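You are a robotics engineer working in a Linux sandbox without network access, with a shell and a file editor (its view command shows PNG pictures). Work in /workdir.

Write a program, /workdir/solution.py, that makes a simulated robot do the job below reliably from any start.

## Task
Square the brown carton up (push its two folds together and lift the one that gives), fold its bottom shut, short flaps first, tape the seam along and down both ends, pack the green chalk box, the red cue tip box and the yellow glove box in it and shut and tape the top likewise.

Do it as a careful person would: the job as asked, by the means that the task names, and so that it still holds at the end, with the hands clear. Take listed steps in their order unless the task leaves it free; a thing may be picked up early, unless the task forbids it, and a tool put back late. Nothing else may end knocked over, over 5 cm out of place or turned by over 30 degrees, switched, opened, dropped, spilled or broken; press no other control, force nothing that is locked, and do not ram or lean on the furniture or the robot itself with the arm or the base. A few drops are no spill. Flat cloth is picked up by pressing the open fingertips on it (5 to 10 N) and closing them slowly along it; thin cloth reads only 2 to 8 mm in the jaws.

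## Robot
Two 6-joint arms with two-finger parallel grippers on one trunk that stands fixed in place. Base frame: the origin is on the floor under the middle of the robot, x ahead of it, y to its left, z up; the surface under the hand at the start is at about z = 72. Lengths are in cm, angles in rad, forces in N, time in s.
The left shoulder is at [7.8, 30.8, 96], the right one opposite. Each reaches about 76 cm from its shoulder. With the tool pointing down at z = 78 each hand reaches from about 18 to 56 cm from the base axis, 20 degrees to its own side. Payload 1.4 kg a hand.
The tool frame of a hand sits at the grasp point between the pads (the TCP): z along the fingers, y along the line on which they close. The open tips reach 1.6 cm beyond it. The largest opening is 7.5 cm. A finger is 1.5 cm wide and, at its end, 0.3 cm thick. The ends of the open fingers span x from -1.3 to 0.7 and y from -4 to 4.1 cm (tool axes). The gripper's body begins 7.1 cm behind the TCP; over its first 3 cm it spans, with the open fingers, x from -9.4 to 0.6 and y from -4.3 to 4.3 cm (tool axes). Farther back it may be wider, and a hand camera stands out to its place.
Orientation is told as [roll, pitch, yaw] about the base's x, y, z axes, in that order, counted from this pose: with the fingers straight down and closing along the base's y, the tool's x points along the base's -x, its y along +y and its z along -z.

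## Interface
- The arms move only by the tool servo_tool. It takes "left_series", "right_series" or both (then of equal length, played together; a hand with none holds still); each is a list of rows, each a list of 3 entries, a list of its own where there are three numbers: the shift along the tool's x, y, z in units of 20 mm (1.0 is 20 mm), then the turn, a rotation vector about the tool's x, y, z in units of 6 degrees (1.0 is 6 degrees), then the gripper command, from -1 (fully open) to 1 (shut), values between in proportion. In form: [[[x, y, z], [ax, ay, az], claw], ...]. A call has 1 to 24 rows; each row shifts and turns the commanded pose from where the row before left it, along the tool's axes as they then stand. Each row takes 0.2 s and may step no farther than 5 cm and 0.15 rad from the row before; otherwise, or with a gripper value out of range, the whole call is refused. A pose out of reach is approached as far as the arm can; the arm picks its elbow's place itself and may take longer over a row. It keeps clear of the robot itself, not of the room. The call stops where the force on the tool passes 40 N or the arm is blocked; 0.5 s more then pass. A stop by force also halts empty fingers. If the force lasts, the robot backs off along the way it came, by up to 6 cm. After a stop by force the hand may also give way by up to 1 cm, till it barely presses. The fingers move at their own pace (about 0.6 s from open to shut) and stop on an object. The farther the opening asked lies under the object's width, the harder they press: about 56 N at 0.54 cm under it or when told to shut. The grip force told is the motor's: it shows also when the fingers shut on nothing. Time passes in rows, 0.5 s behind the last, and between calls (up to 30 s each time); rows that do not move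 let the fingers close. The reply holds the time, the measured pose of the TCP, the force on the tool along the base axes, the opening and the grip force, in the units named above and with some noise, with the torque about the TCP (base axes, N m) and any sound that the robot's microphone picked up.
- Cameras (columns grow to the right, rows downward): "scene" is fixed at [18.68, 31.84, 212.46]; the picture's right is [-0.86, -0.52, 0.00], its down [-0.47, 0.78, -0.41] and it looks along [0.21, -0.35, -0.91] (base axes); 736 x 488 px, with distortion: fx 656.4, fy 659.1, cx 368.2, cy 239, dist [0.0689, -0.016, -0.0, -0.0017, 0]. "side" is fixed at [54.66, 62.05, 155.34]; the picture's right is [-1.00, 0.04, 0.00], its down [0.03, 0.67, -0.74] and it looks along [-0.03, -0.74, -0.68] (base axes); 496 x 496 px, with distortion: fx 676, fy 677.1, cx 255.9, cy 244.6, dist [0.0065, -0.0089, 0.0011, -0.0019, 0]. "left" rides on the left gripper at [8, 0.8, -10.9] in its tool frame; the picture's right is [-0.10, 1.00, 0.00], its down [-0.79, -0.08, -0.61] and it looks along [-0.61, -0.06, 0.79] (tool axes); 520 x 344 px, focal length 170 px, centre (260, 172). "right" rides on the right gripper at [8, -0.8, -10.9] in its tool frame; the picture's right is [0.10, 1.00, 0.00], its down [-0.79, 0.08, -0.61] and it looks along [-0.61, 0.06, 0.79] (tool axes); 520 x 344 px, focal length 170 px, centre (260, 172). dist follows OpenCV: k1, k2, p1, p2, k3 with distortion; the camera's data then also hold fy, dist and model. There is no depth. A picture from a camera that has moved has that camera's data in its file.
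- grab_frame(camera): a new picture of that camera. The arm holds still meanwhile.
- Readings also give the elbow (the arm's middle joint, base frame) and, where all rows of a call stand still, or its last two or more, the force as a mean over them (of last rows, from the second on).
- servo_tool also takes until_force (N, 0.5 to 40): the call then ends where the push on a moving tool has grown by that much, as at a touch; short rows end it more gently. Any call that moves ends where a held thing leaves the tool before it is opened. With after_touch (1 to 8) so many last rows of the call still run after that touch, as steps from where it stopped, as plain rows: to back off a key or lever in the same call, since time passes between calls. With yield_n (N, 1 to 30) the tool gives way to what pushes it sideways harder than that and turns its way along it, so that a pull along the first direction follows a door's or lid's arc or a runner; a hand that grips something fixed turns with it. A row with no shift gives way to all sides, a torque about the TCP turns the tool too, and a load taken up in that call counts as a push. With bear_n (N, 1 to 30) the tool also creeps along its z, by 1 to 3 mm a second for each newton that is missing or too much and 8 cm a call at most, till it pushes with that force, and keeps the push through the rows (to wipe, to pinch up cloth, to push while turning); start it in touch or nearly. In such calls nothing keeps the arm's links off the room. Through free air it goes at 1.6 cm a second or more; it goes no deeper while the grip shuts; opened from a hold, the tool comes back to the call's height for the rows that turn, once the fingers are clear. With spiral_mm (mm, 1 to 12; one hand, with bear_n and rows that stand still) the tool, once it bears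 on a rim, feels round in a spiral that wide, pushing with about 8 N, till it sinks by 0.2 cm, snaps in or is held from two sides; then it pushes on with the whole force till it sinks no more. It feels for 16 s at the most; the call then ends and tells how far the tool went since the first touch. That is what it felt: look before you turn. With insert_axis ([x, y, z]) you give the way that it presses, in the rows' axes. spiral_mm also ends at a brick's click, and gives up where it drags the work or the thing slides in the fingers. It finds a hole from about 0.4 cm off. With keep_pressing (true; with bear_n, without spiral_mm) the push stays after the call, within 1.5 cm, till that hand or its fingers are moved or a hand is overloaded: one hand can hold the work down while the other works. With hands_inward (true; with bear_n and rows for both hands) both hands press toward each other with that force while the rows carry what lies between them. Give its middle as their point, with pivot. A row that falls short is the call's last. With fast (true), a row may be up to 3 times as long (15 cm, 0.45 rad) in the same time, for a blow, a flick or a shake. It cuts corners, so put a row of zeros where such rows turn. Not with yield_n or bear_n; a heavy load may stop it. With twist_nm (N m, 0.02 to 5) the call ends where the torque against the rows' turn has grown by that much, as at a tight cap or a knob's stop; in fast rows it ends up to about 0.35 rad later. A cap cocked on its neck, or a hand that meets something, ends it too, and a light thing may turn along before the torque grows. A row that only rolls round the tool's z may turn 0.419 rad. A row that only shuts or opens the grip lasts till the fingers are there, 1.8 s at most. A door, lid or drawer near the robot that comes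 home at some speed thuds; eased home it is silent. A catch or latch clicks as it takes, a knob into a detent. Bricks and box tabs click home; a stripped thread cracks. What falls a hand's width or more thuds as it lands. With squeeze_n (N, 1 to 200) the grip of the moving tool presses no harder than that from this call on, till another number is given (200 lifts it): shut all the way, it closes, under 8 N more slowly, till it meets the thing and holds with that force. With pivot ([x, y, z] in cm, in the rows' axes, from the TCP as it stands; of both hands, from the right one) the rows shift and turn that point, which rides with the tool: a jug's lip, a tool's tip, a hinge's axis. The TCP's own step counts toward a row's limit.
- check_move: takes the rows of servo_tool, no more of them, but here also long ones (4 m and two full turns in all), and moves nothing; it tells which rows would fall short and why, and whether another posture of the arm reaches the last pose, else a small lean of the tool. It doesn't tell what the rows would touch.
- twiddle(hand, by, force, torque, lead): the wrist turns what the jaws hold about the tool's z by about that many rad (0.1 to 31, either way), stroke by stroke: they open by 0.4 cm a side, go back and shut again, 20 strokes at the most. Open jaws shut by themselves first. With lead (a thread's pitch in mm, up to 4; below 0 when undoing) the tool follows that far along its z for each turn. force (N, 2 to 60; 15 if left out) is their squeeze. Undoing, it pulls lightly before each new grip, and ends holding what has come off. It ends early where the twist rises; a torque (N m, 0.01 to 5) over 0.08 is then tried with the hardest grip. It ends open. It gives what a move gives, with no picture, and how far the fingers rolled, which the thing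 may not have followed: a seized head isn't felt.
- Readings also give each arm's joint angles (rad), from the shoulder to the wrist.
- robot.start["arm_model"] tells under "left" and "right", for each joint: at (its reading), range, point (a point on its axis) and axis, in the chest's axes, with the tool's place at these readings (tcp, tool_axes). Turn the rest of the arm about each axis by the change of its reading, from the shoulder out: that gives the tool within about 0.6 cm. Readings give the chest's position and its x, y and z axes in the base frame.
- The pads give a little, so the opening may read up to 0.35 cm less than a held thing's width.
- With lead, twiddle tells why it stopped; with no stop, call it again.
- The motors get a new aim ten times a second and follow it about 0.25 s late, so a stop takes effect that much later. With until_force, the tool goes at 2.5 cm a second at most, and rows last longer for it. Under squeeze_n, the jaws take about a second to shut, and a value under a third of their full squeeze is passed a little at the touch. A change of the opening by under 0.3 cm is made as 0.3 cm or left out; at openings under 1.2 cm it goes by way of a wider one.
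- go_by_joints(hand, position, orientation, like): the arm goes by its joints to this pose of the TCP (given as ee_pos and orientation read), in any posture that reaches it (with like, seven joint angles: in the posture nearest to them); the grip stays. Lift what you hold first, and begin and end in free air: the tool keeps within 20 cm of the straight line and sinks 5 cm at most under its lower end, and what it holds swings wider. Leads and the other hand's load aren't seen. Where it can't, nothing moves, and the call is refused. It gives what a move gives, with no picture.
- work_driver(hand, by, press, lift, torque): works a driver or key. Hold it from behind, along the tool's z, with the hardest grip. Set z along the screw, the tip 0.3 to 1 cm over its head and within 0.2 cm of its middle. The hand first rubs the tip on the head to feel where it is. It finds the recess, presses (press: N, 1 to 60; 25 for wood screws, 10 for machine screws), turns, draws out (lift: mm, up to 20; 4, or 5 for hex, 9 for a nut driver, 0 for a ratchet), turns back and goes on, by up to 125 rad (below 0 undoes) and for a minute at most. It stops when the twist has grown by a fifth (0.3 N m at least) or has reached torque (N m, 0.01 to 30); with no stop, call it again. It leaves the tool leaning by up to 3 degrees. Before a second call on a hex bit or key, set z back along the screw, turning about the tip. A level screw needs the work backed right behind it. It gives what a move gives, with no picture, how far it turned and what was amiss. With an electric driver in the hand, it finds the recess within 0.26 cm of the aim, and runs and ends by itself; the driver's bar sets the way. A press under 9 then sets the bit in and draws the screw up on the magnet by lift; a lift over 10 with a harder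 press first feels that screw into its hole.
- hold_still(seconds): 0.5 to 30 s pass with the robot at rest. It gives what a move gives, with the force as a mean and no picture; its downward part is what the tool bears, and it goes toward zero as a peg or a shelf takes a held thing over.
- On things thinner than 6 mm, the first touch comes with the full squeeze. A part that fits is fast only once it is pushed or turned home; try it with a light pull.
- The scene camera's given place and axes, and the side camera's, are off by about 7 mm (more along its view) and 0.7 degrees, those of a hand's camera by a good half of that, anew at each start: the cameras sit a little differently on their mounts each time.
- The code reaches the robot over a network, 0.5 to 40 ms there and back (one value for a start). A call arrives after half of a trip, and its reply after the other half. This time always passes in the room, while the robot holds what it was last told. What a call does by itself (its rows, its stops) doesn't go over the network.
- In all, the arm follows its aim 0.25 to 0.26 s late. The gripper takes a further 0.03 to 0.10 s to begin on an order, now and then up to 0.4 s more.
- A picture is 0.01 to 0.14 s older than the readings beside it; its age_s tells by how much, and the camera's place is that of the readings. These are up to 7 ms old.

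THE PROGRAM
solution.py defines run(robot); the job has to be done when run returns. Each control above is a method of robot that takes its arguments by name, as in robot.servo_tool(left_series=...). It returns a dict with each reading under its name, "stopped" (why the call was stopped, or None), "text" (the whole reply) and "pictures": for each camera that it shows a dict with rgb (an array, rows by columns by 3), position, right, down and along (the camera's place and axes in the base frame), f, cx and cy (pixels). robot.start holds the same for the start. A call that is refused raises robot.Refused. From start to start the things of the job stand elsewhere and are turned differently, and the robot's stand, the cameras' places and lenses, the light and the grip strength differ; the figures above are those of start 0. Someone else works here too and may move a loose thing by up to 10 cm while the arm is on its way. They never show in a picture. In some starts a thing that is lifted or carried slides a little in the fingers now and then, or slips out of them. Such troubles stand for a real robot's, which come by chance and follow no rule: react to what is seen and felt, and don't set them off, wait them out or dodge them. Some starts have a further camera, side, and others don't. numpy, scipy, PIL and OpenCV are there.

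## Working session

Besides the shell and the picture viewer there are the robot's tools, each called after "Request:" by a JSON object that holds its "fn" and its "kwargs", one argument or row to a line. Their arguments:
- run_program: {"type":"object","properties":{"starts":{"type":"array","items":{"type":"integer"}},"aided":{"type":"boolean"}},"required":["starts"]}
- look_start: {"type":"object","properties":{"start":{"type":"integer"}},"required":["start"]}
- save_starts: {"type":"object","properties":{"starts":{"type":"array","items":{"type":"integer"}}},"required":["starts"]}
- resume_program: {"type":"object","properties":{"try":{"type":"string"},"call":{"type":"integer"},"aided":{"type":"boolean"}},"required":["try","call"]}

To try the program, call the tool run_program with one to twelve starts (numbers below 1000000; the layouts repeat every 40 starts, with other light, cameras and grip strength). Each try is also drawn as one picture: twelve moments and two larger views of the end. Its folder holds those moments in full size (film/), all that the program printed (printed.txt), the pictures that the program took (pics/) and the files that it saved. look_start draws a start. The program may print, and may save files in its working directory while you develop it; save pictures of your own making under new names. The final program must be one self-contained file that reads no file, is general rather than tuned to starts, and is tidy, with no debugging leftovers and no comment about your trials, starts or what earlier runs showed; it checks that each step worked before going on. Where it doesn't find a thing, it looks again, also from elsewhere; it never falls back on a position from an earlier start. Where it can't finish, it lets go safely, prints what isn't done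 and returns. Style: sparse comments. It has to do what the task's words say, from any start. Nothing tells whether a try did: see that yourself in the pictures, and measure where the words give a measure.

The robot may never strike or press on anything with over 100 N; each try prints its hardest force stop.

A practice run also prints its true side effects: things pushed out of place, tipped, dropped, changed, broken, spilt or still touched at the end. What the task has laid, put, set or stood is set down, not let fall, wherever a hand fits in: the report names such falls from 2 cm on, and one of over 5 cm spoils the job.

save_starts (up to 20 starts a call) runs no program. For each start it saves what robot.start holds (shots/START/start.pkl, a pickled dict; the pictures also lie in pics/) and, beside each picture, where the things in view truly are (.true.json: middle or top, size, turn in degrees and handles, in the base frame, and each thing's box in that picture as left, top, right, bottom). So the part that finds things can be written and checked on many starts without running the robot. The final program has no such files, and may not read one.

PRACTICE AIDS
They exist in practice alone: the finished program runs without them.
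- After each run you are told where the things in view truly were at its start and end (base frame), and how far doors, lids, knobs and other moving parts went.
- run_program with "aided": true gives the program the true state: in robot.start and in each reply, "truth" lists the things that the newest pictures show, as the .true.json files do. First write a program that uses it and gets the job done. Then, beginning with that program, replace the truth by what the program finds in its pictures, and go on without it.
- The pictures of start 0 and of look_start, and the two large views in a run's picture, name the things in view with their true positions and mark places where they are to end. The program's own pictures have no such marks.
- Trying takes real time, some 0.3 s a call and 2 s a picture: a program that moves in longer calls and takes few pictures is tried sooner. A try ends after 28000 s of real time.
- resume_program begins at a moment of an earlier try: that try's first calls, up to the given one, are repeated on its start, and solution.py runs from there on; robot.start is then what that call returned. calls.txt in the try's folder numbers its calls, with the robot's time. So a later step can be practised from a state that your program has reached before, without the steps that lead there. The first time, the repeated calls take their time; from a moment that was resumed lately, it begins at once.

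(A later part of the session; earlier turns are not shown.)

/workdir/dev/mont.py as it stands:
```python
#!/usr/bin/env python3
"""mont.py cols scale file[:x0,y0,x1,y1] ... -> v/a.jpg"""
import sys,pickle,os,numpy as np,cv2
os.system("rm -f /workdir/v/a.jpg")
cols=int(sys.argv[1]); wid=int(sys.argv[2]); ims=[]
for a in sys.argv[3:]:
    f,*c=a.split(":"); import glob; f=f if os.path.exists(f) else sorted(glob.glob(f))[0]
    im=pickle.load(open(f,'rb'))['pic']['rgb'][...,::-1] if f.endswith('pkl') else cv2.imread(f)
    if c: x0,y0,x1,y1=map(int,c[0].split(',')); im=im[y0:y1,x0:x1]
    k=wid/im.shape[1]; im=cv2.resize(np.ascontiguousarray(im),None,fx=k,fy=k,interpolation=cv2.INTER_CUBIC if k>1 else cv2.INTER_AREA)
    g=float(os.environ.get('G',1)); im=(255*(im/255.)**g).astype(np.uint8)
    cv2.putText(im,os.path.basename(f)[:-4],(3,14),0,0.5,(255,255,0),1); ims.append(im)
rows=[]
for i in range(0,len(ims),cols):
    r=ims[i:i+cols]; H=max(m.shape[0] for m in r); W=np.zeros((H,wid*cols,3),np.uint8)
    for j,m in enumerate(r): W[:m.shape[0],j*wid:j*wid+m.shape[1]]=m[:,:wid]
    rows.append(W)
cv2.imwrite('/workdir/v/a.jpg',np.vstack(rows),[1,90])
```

Request:
{"fn": "resume_program", "kwargs": {
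  "try": "056_start2",
  "call": 173,
  "aided": true
}}

```text
start 2: the program ran to its end; ended at 332 s after 38 calls; force stops 0; side effects: parcel front bottom is still touched; parcel gun is still touched; picture: runs/058_start2/film.png
truly, at the start (base frame, cm): brown carton middle [49.1, -1.1, 72.2], turned -135.0 degrees; green chalk box middle [50.1, 25.5, 73.4], turned 30.0 degrees; brown carton inside top [46.0, 2.1, 79.8], turned -135.0 degrees; red cue tip box middle [65.9, 17.1, 73.5], turned -142.0 degrees; yellow glove box middle [70.9, 5.9, 73.7], turned -83.0 degrees; brown carton back bottom flap middle [32.3, -5.4, 73.1], turned to 0.0 degrees (shut 90.0, open 0.0); brown carton left bottom flap middle [45.6, 7.4, 72.8], turned to 0.0 degrees (shut 90.0, open 0.0); brown carton right bottom flap middle [30.1, -8.1, 72.4], turned to -0.0 degrees (shut 90.0, open 0.0); brown carton front bottom flap middle [42.9, 5.2, 72.2], turned to 0.0 degrees (shut 90.0, open 0.0); brown carton back wall middle [38.5, -11.7, 73.1], turned to 178.0 degrees (shut 90.0, open 0.0); red tape gun middle [19.7, -24.6, 74.9], turned -45.0 degrees; brown carton left wall middle [51.6, 1.4, 72.8], turned to 2.0 degrees (shut 90.0, open 0.0); brown carton back top flap middle [44.8, -17.9, 73.1], turned to 0.0 degrees (shut 90.0, open 0.0); brown carton front top flap middle [55.4, -7.3, 72.2], turned to 0.0 degrees (shut 90.0, open 0.0); brown carton left top flap middle [57.6, -4.6, 72.8], turned to 0.0 degrees (shut 90.0, open 0.0)
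truly, at the end (base frame, cm): brown carton middle [42.8, -0.4, 84.6], turned 154.0 degrees; green chalk box middle [50.1, 25.5, 73.4], turned 30.0 degrees; brown carton inside top [39.4, -7.3, 89.1], turned 154.0 degrees; red cue tip box middle [65.9, 17.1, 73.5], turned -142.0 degrees; yellow glove box middle [70.9, 5.9, 73.7], turned -83.0 degrees; brown carton front bottom flap middle [41.1, -3.8, 89.7], turned to 90.3 degrees (shut 90.0, open 0.0); red tape gun middle [34.5, -3.4, 100.5], turned 145.0 degrees; brown carton right bottom flap middle [32.4, -4.0, 89.1], turned to 94.0 degrees (shut 90.0, open 0.0); brown carton back bottom flap middle [37.1, -10.5, 89.7], turned to 90.3 degrees (shut 90.0, open 0.0); brown carton left bottom flap middle [45.8, -10.3, 89.3], turned to 90.5 degrees (shut 90.0, open 0.0); brown carton right wall middle [29.1, -2.2, 84.6], turned to 87.6 degrees (shut 90.0, open 0.0); brown carton left wall middle [49.1, -12.1, 84.6], turned to 87.6 degrees (shut 90.0, open 0.0); brown carton front top flap middle [42.8, -0.5, 75.8], turned to 1.0 degrees (shut 90.0, open 0.0); brown carton back wall middle [35.4, -13.9, 84.6], turned to 92.4 degrees (shut 90.0, open 0.0); brown carton right top flap middle [29.1, -2.2, 76.2], turned to -0.0 degrees (shut 90.0, open 0.0); brown carton left top flap middle [49.1, -12.1, 76.2], turned to 0.0 degrees (shut 90.0, open 0.0)
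truly, parts that move: brown carton back bottom flap turns from 90 (shut) to 0 (open) degrees: 0 at the start, 0 to 90.4 on the way, 90.3 at the end; brown carton left bottom flap turns from 90 (shut) to 0 (open) degrees: 0 at the start, 0 to 90.5 on the way, 90.5 at the end; brown carton right bottom flap turns from 90 (shut) to 0 (open) degrees: -0 at the start, -0 to 94 on the way, 94 at the end; brown carton front bottom flap turns from 90 (shut) to 0 (open) degrees: 0 at the start, 0 to 90.4 on the way, 90.3 at the end; brown carton back wall turns from 90 (shut) to 0 (open) degrees: 178 at the start, 92.4 to 178 on the way, 92.4 at the end; brown carton left wall turns from 90 (shut) to 0 (open) degrees: 2 at the start, 2 to 87.6 on the way, 87.6 at the end; brown carton back top flap turns from 90 (shut) to 0 (open) degrees: 0 at the start, 0 to 0.9 on the way, 0.8 at the end; brown carton front top flap turns from 90 (shut) to 0 (open) degrees: 0 at the start, 0 to 1.2 on the way, 1 at the end
state /workdir/state/279.7_32.54_53.5_-13.68.pkl 0.020000000000003126
[52 ] t=279.7 [43.0, -0.8, 84.6] 151.0 90 bb=90 bt=1 bw=92 fb=90 ft=1 lb=90 lw=88 rb=94 rt=-0 rw=88
    3N [-12.7   0.1  -5. ] pitch 84 F [-10.   3.  -5.]
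    6N [-12.4   0.   -5.1] pitch 85 F [-13.   4.  -6.]
SOUND rip
    -3 [-11.8  -0.2  -3.6] pitch 86 F [-7.  0. -9.]
SOUND rip
    -1 [-11.8  -0.2  -1.5] pitch 86 F [ -7.  -0. -10.]
[53 -1] t=286.8 [42.5, -0.4, 84.7] 152.0 90 bb=90 bt=1 bw=92 fb=90 ft=1 lb=90 lw=88 rb=94 rt=-0 rw=88
    0 [-11.9  -0.1  -0.7] pitch 86 F [ -5.  -1. -10.]
    0.6 [-11.9  -0.2  -0.1] pitch 86 F [-5. -1. -9.]
SOUND rip
    1.2 [-10.5   0.1   1.5] pitch 88 F [-3. -0. -6.]
    on [-9.  -0.   1.3] pitch 85 F [-5.  3.  3.]
SOUND rip
    press [-9.4 -0.   1.3] pitch 84 F [-4.  3.  6.]
[54 press] t=291.5 [42.6, -0.4, 84.6] 152.0 90 bb=90 bt=1 bw=92 fb=90 ft=1 lb=90 lw=88 rb=94 rt=-0 rw=88
SOUND rip, rip
    -5 [-5.  -0.1  1.2] pitch 78 F [-6.  3.  4.]
[55 -5] t=294.6 [42.6, -0.4, 84.6] 152.0 90 bb=90 bt=1 bw=92 fb=90 ft=1 lb=90 lw=88 rb=94 rt=-0 rw=88
spot 3.7 apart 8.2 [ 0.4  22.24  1.24] [-0.19 -0.68 -0.71] [ 0.42  0.6  -0.69]
SOUND rip, rip, rip, rip
SOUND rip, rip
SOUND rip
SOUND rip
    round [12.5  0.2 -0.9] pitch 44 F [ 8.  5. -5.]
SOUND rip
    down [12.6 -0.1 -4.4] pitch 44 F [ 6. -1.  1.]
MARK down 320.9
SOUND snap, rip, snap
    cut55 [12.2 -0.5 -4.4] pitch 54 F [ 9. -1. -9.]
    cut65 [12.6 -0.2 -4.1] pitch 63 F [ 8. -2. -8.]
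    cut75 [12.9  0.1 -3.8] pitch 73 F [ 7. -0. -6.]
[56 cut75] t=326.2 [42.8, -0.4, 84.6] 154.0 90 bb=90 bw=92 fb=90 ft=1 lb=90 lt=0 lw=88 rb=94 rt=-0 rw=88
    cut85 [13.1  0.9 -3.1] pitch 83 F [10. -6. -3.]
    cut95 [13.1  1.4 -2.4] pitch 92 F [10. -7. -2.]
    cut105 [13.2  1.7 -1.9] pitch 102 F [10. -5. -1.]
[57 cut105] t=331.6 [42.8, -0.4, 84.6] 154.0 90 bb=90 bw=92 fb=90 ft=1 lb=90 lt=0 lw=88 rb=94 rt=-0 rw=88
MARK  332.4
```

```bash
cd /workdir; G=0.7 python3 dev/mont.py 4 390 'runs/058_start2/*-1_side.pkl:150,130,280,280' 'runs/058_start2/*press_side.pkl:150,130,280,280' 'runs/058_start2/*-5_side.pkl:150,130,280,280' 'runs/058_start2/*cut105_side.pkl:160,60,400,330'
```

```text
(no output)
```

View /workdir/v/a.jpg

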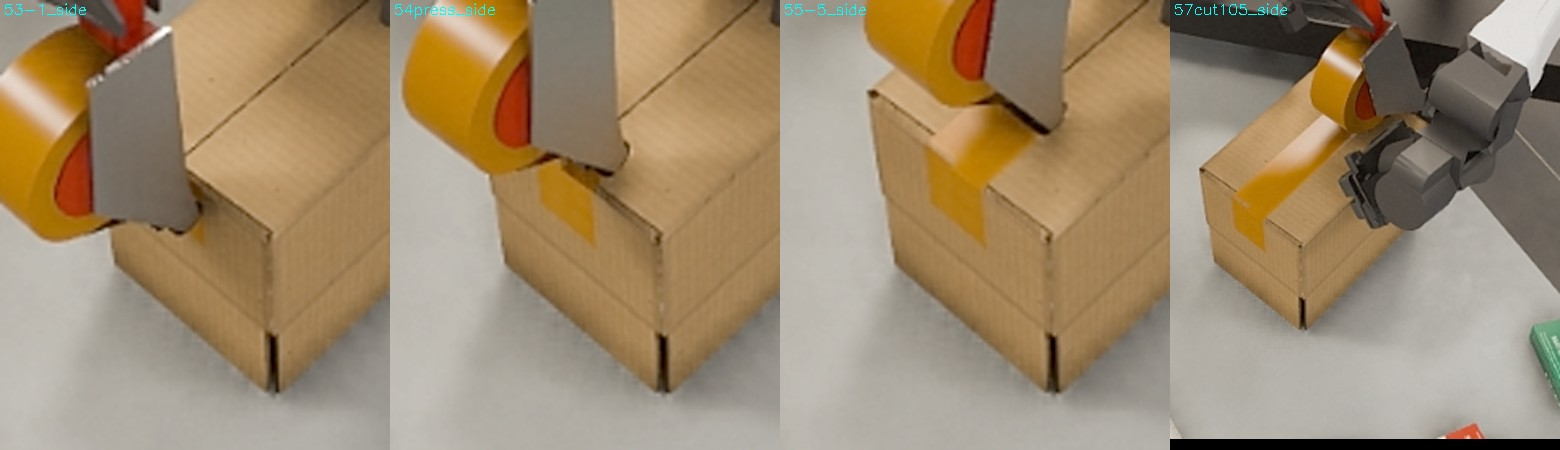

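```bash
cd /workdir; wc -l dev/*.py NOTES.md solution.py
```

```text
  133 dev/arm.py
   88 dev/ba.py
   12 dev/clear.py
   32 dev/errfit.py
   31 dev/fake.py
   27 dev/guardfit.py
   22 dev/keepfit.py
   44 dev/kin.py
   64 dev/lib.py
   18 dev/mont.py
  105 dev/plan.py
   79 dev/sfm.py
  159 dev/steps.py
   30 dev/util.py
   45 NOTES.md
   28 solution.py
  917 total
```

```bash
cd /workdir; cat dev/kin.py dev/arm.py
```

```text
import numpy as np
from scipy.spatial.transform import Rotation as Rot
A=np.array
def rx(a): c,s=np.cos(a),np.sin(a); return A([[1,0,0],[0,c,-s],[0,s,c]])
def ry(a): c,s=np.cos(a),np.sin(a); return A([[c,0,s],[0,1,0],[-s,0,c]])
def rz(a): c,s=np.cos(a),np.sin(a); return A([[c,-s,0],[s,c,0],[0,0,1]])
DOWN=np.diag([-1.,1,-1]); AHEAD=A([[0,0,1.],[0,1,0],[-1,0,0]])
LO=A([-2.583,-1.536,0.035,-1.536,0.035,-2.059]); HI=A([3.019,2.059,3.054,1.536,3.107,2.059])
SG={'left':-1,'right':1}
FORE=np.hypot(24.5,6); BEND=np.arctan2(6,24.5)
def fk(side,q,links=False):
    g=SG[side]; B=rz(g*q[0]); sh=A([6,-30*g,96.])+B@[2,0,0]
    el=sh+B@ry(q[1])@[0,0,26.4]
    wr=el+B@ry(q[1]+q[2]-np.pi/2)@[24.5,0,6]
    M=B@ry(q[1]+q[2]-np.pi/2+q[3]); W=wr+M@[7.4,0,0]
    R=M@rz(-g*(q[4]-np.pi/2))@rx(g*q[5])@AHEAD
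    p=W+R@[4.4,0,16.63]
    return (p,R,sh,el,wr,W) if links else (p,R)
def ik(side,p,R):
    g=SG[side]; W=p-R@[4.4,0,16.63]-[6,-30*g,96]
    a=np.arctan2(W[1],W[0]); N=rz(-a)@R@AHEAD.T
    yaw=np.arcsin(np.clip(N[1,0],-1,1)); phi=np.arctan2(-N[2,0],N[0,0]); roll=np.arctan2(-N[1,2],N[1,1])
    if phi<-2: phi+=2*np.pi
    r=np.hypot(W[0],W[1])-2-7.4*np.cos(phi); h=W[2]+7.4*np.sin(phi)
    d=np.hypot(r,h); over=d-(26.4+FORE)
    c=np.clip((d*d-26.4**2-FORE**2)/(2*26.4*FORE),-1,1); e=np.arccos(c)
    q2=np.arctan2(r,h)-np.arctan2(FORE*np.sin(e),26.4+FORE*np.cos(e)); q4=e+BEND
    q=A([g*a,q2,q4,phi-q2-q4+np.pi/2,np.pi/2-g*yaw,g*roll])
    return q,min(np.min(q-LO),np.min(HI-q),-over/5)
def ori(o): return rz(o[2])@ry(o[1])@rx(o[0])@DOWN
def rpy(R): return Rot.from_matrix(R@DOWN).as_euler('xyz')
def rv(R): return Rot.from_matrix(R).as_rotvec()
def rm(v): return Rot.from_rotvec(v).as_matrix()
def unit(v): v=np.asarray(v,float); return v/np.linalg.norm(v)
def frame(z,x=None,y=None):
    z=unit(z)
    if x is not None:
        y=unit(np.cross(z,x)); return np.column_stack([np.cross(y,z),y,z])
    x=unit(np.cross(y,z)); return np.column_stack([x,np.cross(z,x),z])
def jac(side,q):
    p,R=fk(side,q); J=np.zeros((6,6))
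    for j in range(6):
        p1,R1=fk(side,q+1e-5*np.eye(6)[j]); J[:,j]=np.r_[(p1-p)/100,rv(R1@R.T)]/1e-5
    return J
import numpy as np, cv2, pickle
from kin import *
np.set_printoptions(precision=2,suppress=True,linewidth=170)
D=np.pi/180; Z=A([0,0,1.]); HANDS=('left','right')
FRIC=A([.42,.9,.65,.7,.6,.6])*D
FRIC2=A([.4,1.0,1.2,1.3,1.2,1.3])*D
KP=A([80,80,80,10,10,10.])
OFF2={'right':A([-0.28,-1.03,0.96,-0.92,-0.35,-1.29])*D,'left':A([0.1,0.65,-0.47,1.88,1.28,-4.3])*D}
def slerp(R0,R1,u): return R0@rm(rv(R0.T@R1)*u)
class Bot:
    def __init__(s,robot,off=OFF2):
        s.r=robot; s.last=dict(robot.start); s.off=off; s.truth={}; s.note(s.last); s.k=0
        s.load={h:(0,np.zeros(3)) for h in HANDS}; s.bias={h:np.zeros(3) for h in HANDS}; s.qc={};s.qd={};s.lean={};s.F={};s.claw={}
        for h in HANDS:
            s.sync(h); s.claw[h]=s.last[h+'_opening'] if s.last[h+'_grip_force']<3 else 0
        import glob
        k=A(s.key().split('_'),float); F=[(abs(A(f.split('/')[-1][:-4].split('_'),float)-k).max(),f) for f in glob.glob('/workdir/state/*.pkl')]
        if s.last['t']>0:
            d,f=min(F); print('state',f,d); assert d<0.5; s.__dict__.update(pickle.load(open(f,'rb')))
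    def key(s): return f"{s.last['t']}_{s.last['left_ee_pos'][0]}_{s.last['right_ee_pos'][0]}_{s.last['right_ee_pos'][1]}"
    def save(s): pickle.dump({k:v for k,v in s.__dict__.items() if k not in('r','last')},open(f"/workdir/state/{s.key()}.pkl",'wb'))
    def mark(s,name=''): s.go(right=[]); print('MARK',name,s.last['t'])
    def sync(s,h):
        s.qc[h]=s.qread(h); s.qd[h]=s.qc[h]+s.off[h]; s.lean[h]=np.zeros(6); s.F[h]=np.zeros(6)
    def note(s,r):
        t=r.get('truth')
        if t:
            for o in (t['things'] if isinstance(t,dict) else t): s.truth[o['name']]=dict(o,t=s.last['t'])
    def qread(s,h): return ik(h,A(s.last[h+'_ee_pos'],float),ori(s.last[h+'_orientation']))[0]
    def pose(s,h): p,R=fk(h,s.qread(h)+s.off[h]); return p+s.bias[h],R
    def goal(s,h): p,R=fk(h,s.qd[h]); return p+s.bias[h],R
    def ik(s,h,p,R): return ik(h,p-s.bias[h],R)
    def play(s,paths,**kw):
        """paths: hand -> list of (q true, opening, wrench)"""
        n=len(next(iter(paths.values())))
        for i in range(0,n,24):
            rows={}
            for h,P in paths.items():
                rows[h]=[]; p,R=fk(h,s.qc[h])
                for q,c,F in P[i:i+24]:
                    s.lean[h]=np.clip(s.lean[h]+(q-s.qd[h])/(0.3*D),-1,1); s.qd[h]=q; s.claw[h]=c; s.F[h]=F
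                    w,com=s.load[h]
                    if w: F=F+np.r_[w*Z,np.cross(fk(h,q)[1]@com/100,w*Z)]
                    s.qc[h]=np.clip(q-s.off[h]+(FRIC2 if w>2 else FRIC)*s.lean[h]+(jac(h,q).T@F/KP if F.any() else 0),LO+.01,HI-.01)
                    p1,R1=fk(h,s.qc[h]); rows[h].append([(R.T@(p1-p)/2).tolist(),(rv(R.T@R1)/(6*D)).tolist(),float(np.clip(1-2*c/7.5,-1,1))]); p,R=p1,R1
            r=s.r.servo_tool(**{h+'_series':v for h,v in rows.items()},**kw); s.last.update(r); s.note(r)
            for k in r:
                if 'sound' in k or 'heard' in k: print('SOUND',r[k])
            for k in r:
                if 'out of reach' in k: print('SHORT',k[:5],r[k]); s.save(); raise RuntimeError('short')
            if r['stopped']:
                print('STOP',r['stopped'])
                for h in paths: s.sync(h)
            s.save()
            if r['stopped']: break
        return r
    def path(s,left=None,right=None,step=2.5,turn=0.09,n=1,joint=False,**kw):
        """each hand: list of waypoints (p,R,opening,force), None keeps"""
        G={h:g for h,g in (('left',left),('right',right)) if g is not None}; out={h:[] for h in G}
        cur={h:(*s.goal(h),s.claw[h],s.F[h]) for h in G}
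        for i in range(max(map(len,G.values()))):
            nxt={}; m=n
            for h,g in G.items():
                w=list(g[i]) if i<len(g) else []; w+=[None]*(4-len(w))
                if w[3] is not None: w[3]=np.r_[w[3],0,0,0][:6]
                w=nxt[h]=[c if x is None else A(x,float) for x,c in zip(w,cur[h])]
                q,mg=s.ik(h,w[0],w[1])
                if mg<0: print('UNREACHABLE',h,w[0],q,mg)
                if joint:
                    q0=s.ik(h,*cur[h][:2])[0]; P=[fk(h,q0+(q-q0)*k/20) for k in range(21)]
                    m=max(m,20*max(max(np.linalg.norm(a[0]-b[0])/step,np.linalg.norm(rv(a[1].T@b[1]))/turn) for a,b in zip(P,P[1:])))
                else: m=max(m,np.linalg.norm(w[0]-cur[h][0])/step,np.linalg.norm(rv(cur[h][1].T@w[1]))/turn)
                m=max(m,np.linalg.norm(w[3][:3]-cur[h][3][:3])/1.5,np.linalg.norm(w[3][3:]-cur[h][3][3:])/0.3)
            m=int(np.ceil(m-1e-6))
            for h in G:
                a,b=cur[h],nxt[h]; q0,q1=s.ik(h,*a[:2])[0],s.ik(h,*b[:2])[0]
                for u in np.arange(1,m+1)/m:
                    out[h].append((q0+(q1-q0)*u if joint else s.ik(h,a[0]+(b[0]-a[0])*u,slerp(a[1],b[1],u))[0],float(b[2]),a[3]+(b[3]-a[3])*u))
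            cur=nxt
        return s.play(out,**kw)
    def go(s,left=None,right=None,**kw): return s.path(None if left is None else [left],None if right is None else [right],**kw)
    def goq(s,left=None,right=None,**kw): return s.go(left,right,joint=True,step=3.2,**kw)
    def show(s,tag='',hands=HANDS):
        for h in hands:
            p,R=s.pose(h); g=s.goal(h)
            print(f"{tag} {h[0]} at {p} err {p-g[0]} rot {np.round(rv(R@g[1].T)/D,1)} F {s.last[h+'_force']} open {s.last[h+'_opening']}")
    def grab(s,cam,name=None):
        r=s.r.grab_frame(camera=cam); s.note(r); pic=r['pictures'][cam]
        if name is not None: pickle.dump({'pic':dict(pic),'read':{k:v for k,v in s.last.items() if k!='pictures'},'truth':dict(s.truth),'off':s.off},open(f'{name}_{cam}.pkl','wb'))
        return pic
    def snap(s,tag='',cams=('side',)):
        s.k+=1
        for c in cams: s.grab(c,f'{s.k:02d}{tag}')
        s.save(); T={k:o for k,o in s.truth.items() if o['t']==s.last['t']}; c=T.get('brown carton',{})
        print(f"[{s.k} {tag}] t={s.last['t']}",c.get('centre'),c.get('yaw'),c.get('tilt'),' '.join(f"{''.join(w[0] for w in k.split()[2:4])}={o['now']:.0f}" for k,o in sorted(T.items()) if 'now' in o and k.startswith('brown')))
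    def low(s,h,pose=None):
        p,R=pose or s.pose(h); w=s.last[h+'_opening']/2+.25
        return min((p+R@[x,y,1.6])[2] for x in(-.9,.6) for y in(-w,w))
    def touch(s,hands=HANDS,z=72,up=0.4):
        """sink on to a known surface, correct the height, rise again"""
        g={h:s.goal(h) for h in hands}
        s.go(**{h:[g[h][0]-Z*(s.low(h,g[h])-z+1.6)] for h in hands},step=.5)
        for h in hands: d=z-s.low(h); s.bias[h]=s.bias[h]+d*Z; print('touch',h,round(d,2),s.bias[h],s.last[h+'_force'])
        if up is not None:
            g={h:s.goal(h) for h in hands}; s.go(**{h:[g[h][0]-Z*(s.low(h,g[h])-z-up)] for h in hands},step=.7)
def tip(p,R,n=None):
    if n is None: return p-R@[-0.1,0,1.6]
    k=np.clip(4*(unit(n)@R),-1,1); return p-R@[-.15+.75*k[0],.3*k[1],1.6]
def gunpose(b):
    g=b.truth['red tape gun']; return A(g['centre']),rz(g['yaw']*D)
def gunsay(b,tag=''):
    g=b.truth['red tape gun']; print('   gun',tag,g['t'],g['centre'],g['yaw'],g['tilt'],g.get('handles'))
ROLLER=A([14.15,-5.05,0.1])
def gunframe(u,al):
    f=-unit(u); x=np.cos(al*D)*f-np.sin(al*D)*Z; y=np.sin(al*D)*f+np.cos(al*D)*Z
    return np.column_stack([x,y,np.cross(x,y)])
def gunhand(hold,at,u,al):
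    G=gunframe(u,al); return [A(at,float)+G@(hold[0]-ROLLER),G@hold[1]]
def guninhand(b,h='right'):
    g=b.truth['red tape gun']; p,R=b.pose(h)
    print('   gun t',g['t'],'centre in tool',R.T@(A(g['centre'])-p),'handle',R.T@(A(g['handles'][0])-p),'tilt',g['tilt'],'yaw',g['yaw'],'grip',b.last[h+'_grip_force'],'open',b.last[h+'_opening'],'M',b.last[h+'_moment'])

def rollerat(b,h='right'):
    p,R=b.pose(h); G=R@b.hold[1].T; return p+G@(ROLLER-b.hold[0]),G
def gunshow(b,tag=''):
    r,G=rollerat(b); print(f"{tag} roller {r} pitch {np.arctan2(-G[2,0],G[2,1])/D:.1f} lean {np.arcsin(G[2,2])/D:.1f} F {b.last['right_force']} M {b.last['right_moment']} open {b.last['right_opening']}")
def gunforce(w,at,F):
    F=A(F,float); return w+[None,np.r_[F,np.cross((A(at,float)-w[0])/100,F)]]
def standing(b):
    """centre on table, u (to near end), v (to front wall), shear, from truth"""
    c=b.truth['brown carton']; u=rz(c['yaw']*D)@[1,0,0]
    f=A(c['centre']); k=A(b.truth['brown carton back wall']['centre']); m=(f+k)/2; m[2]=72
    return m,u,unit((f-k)*[1,1,0])
```

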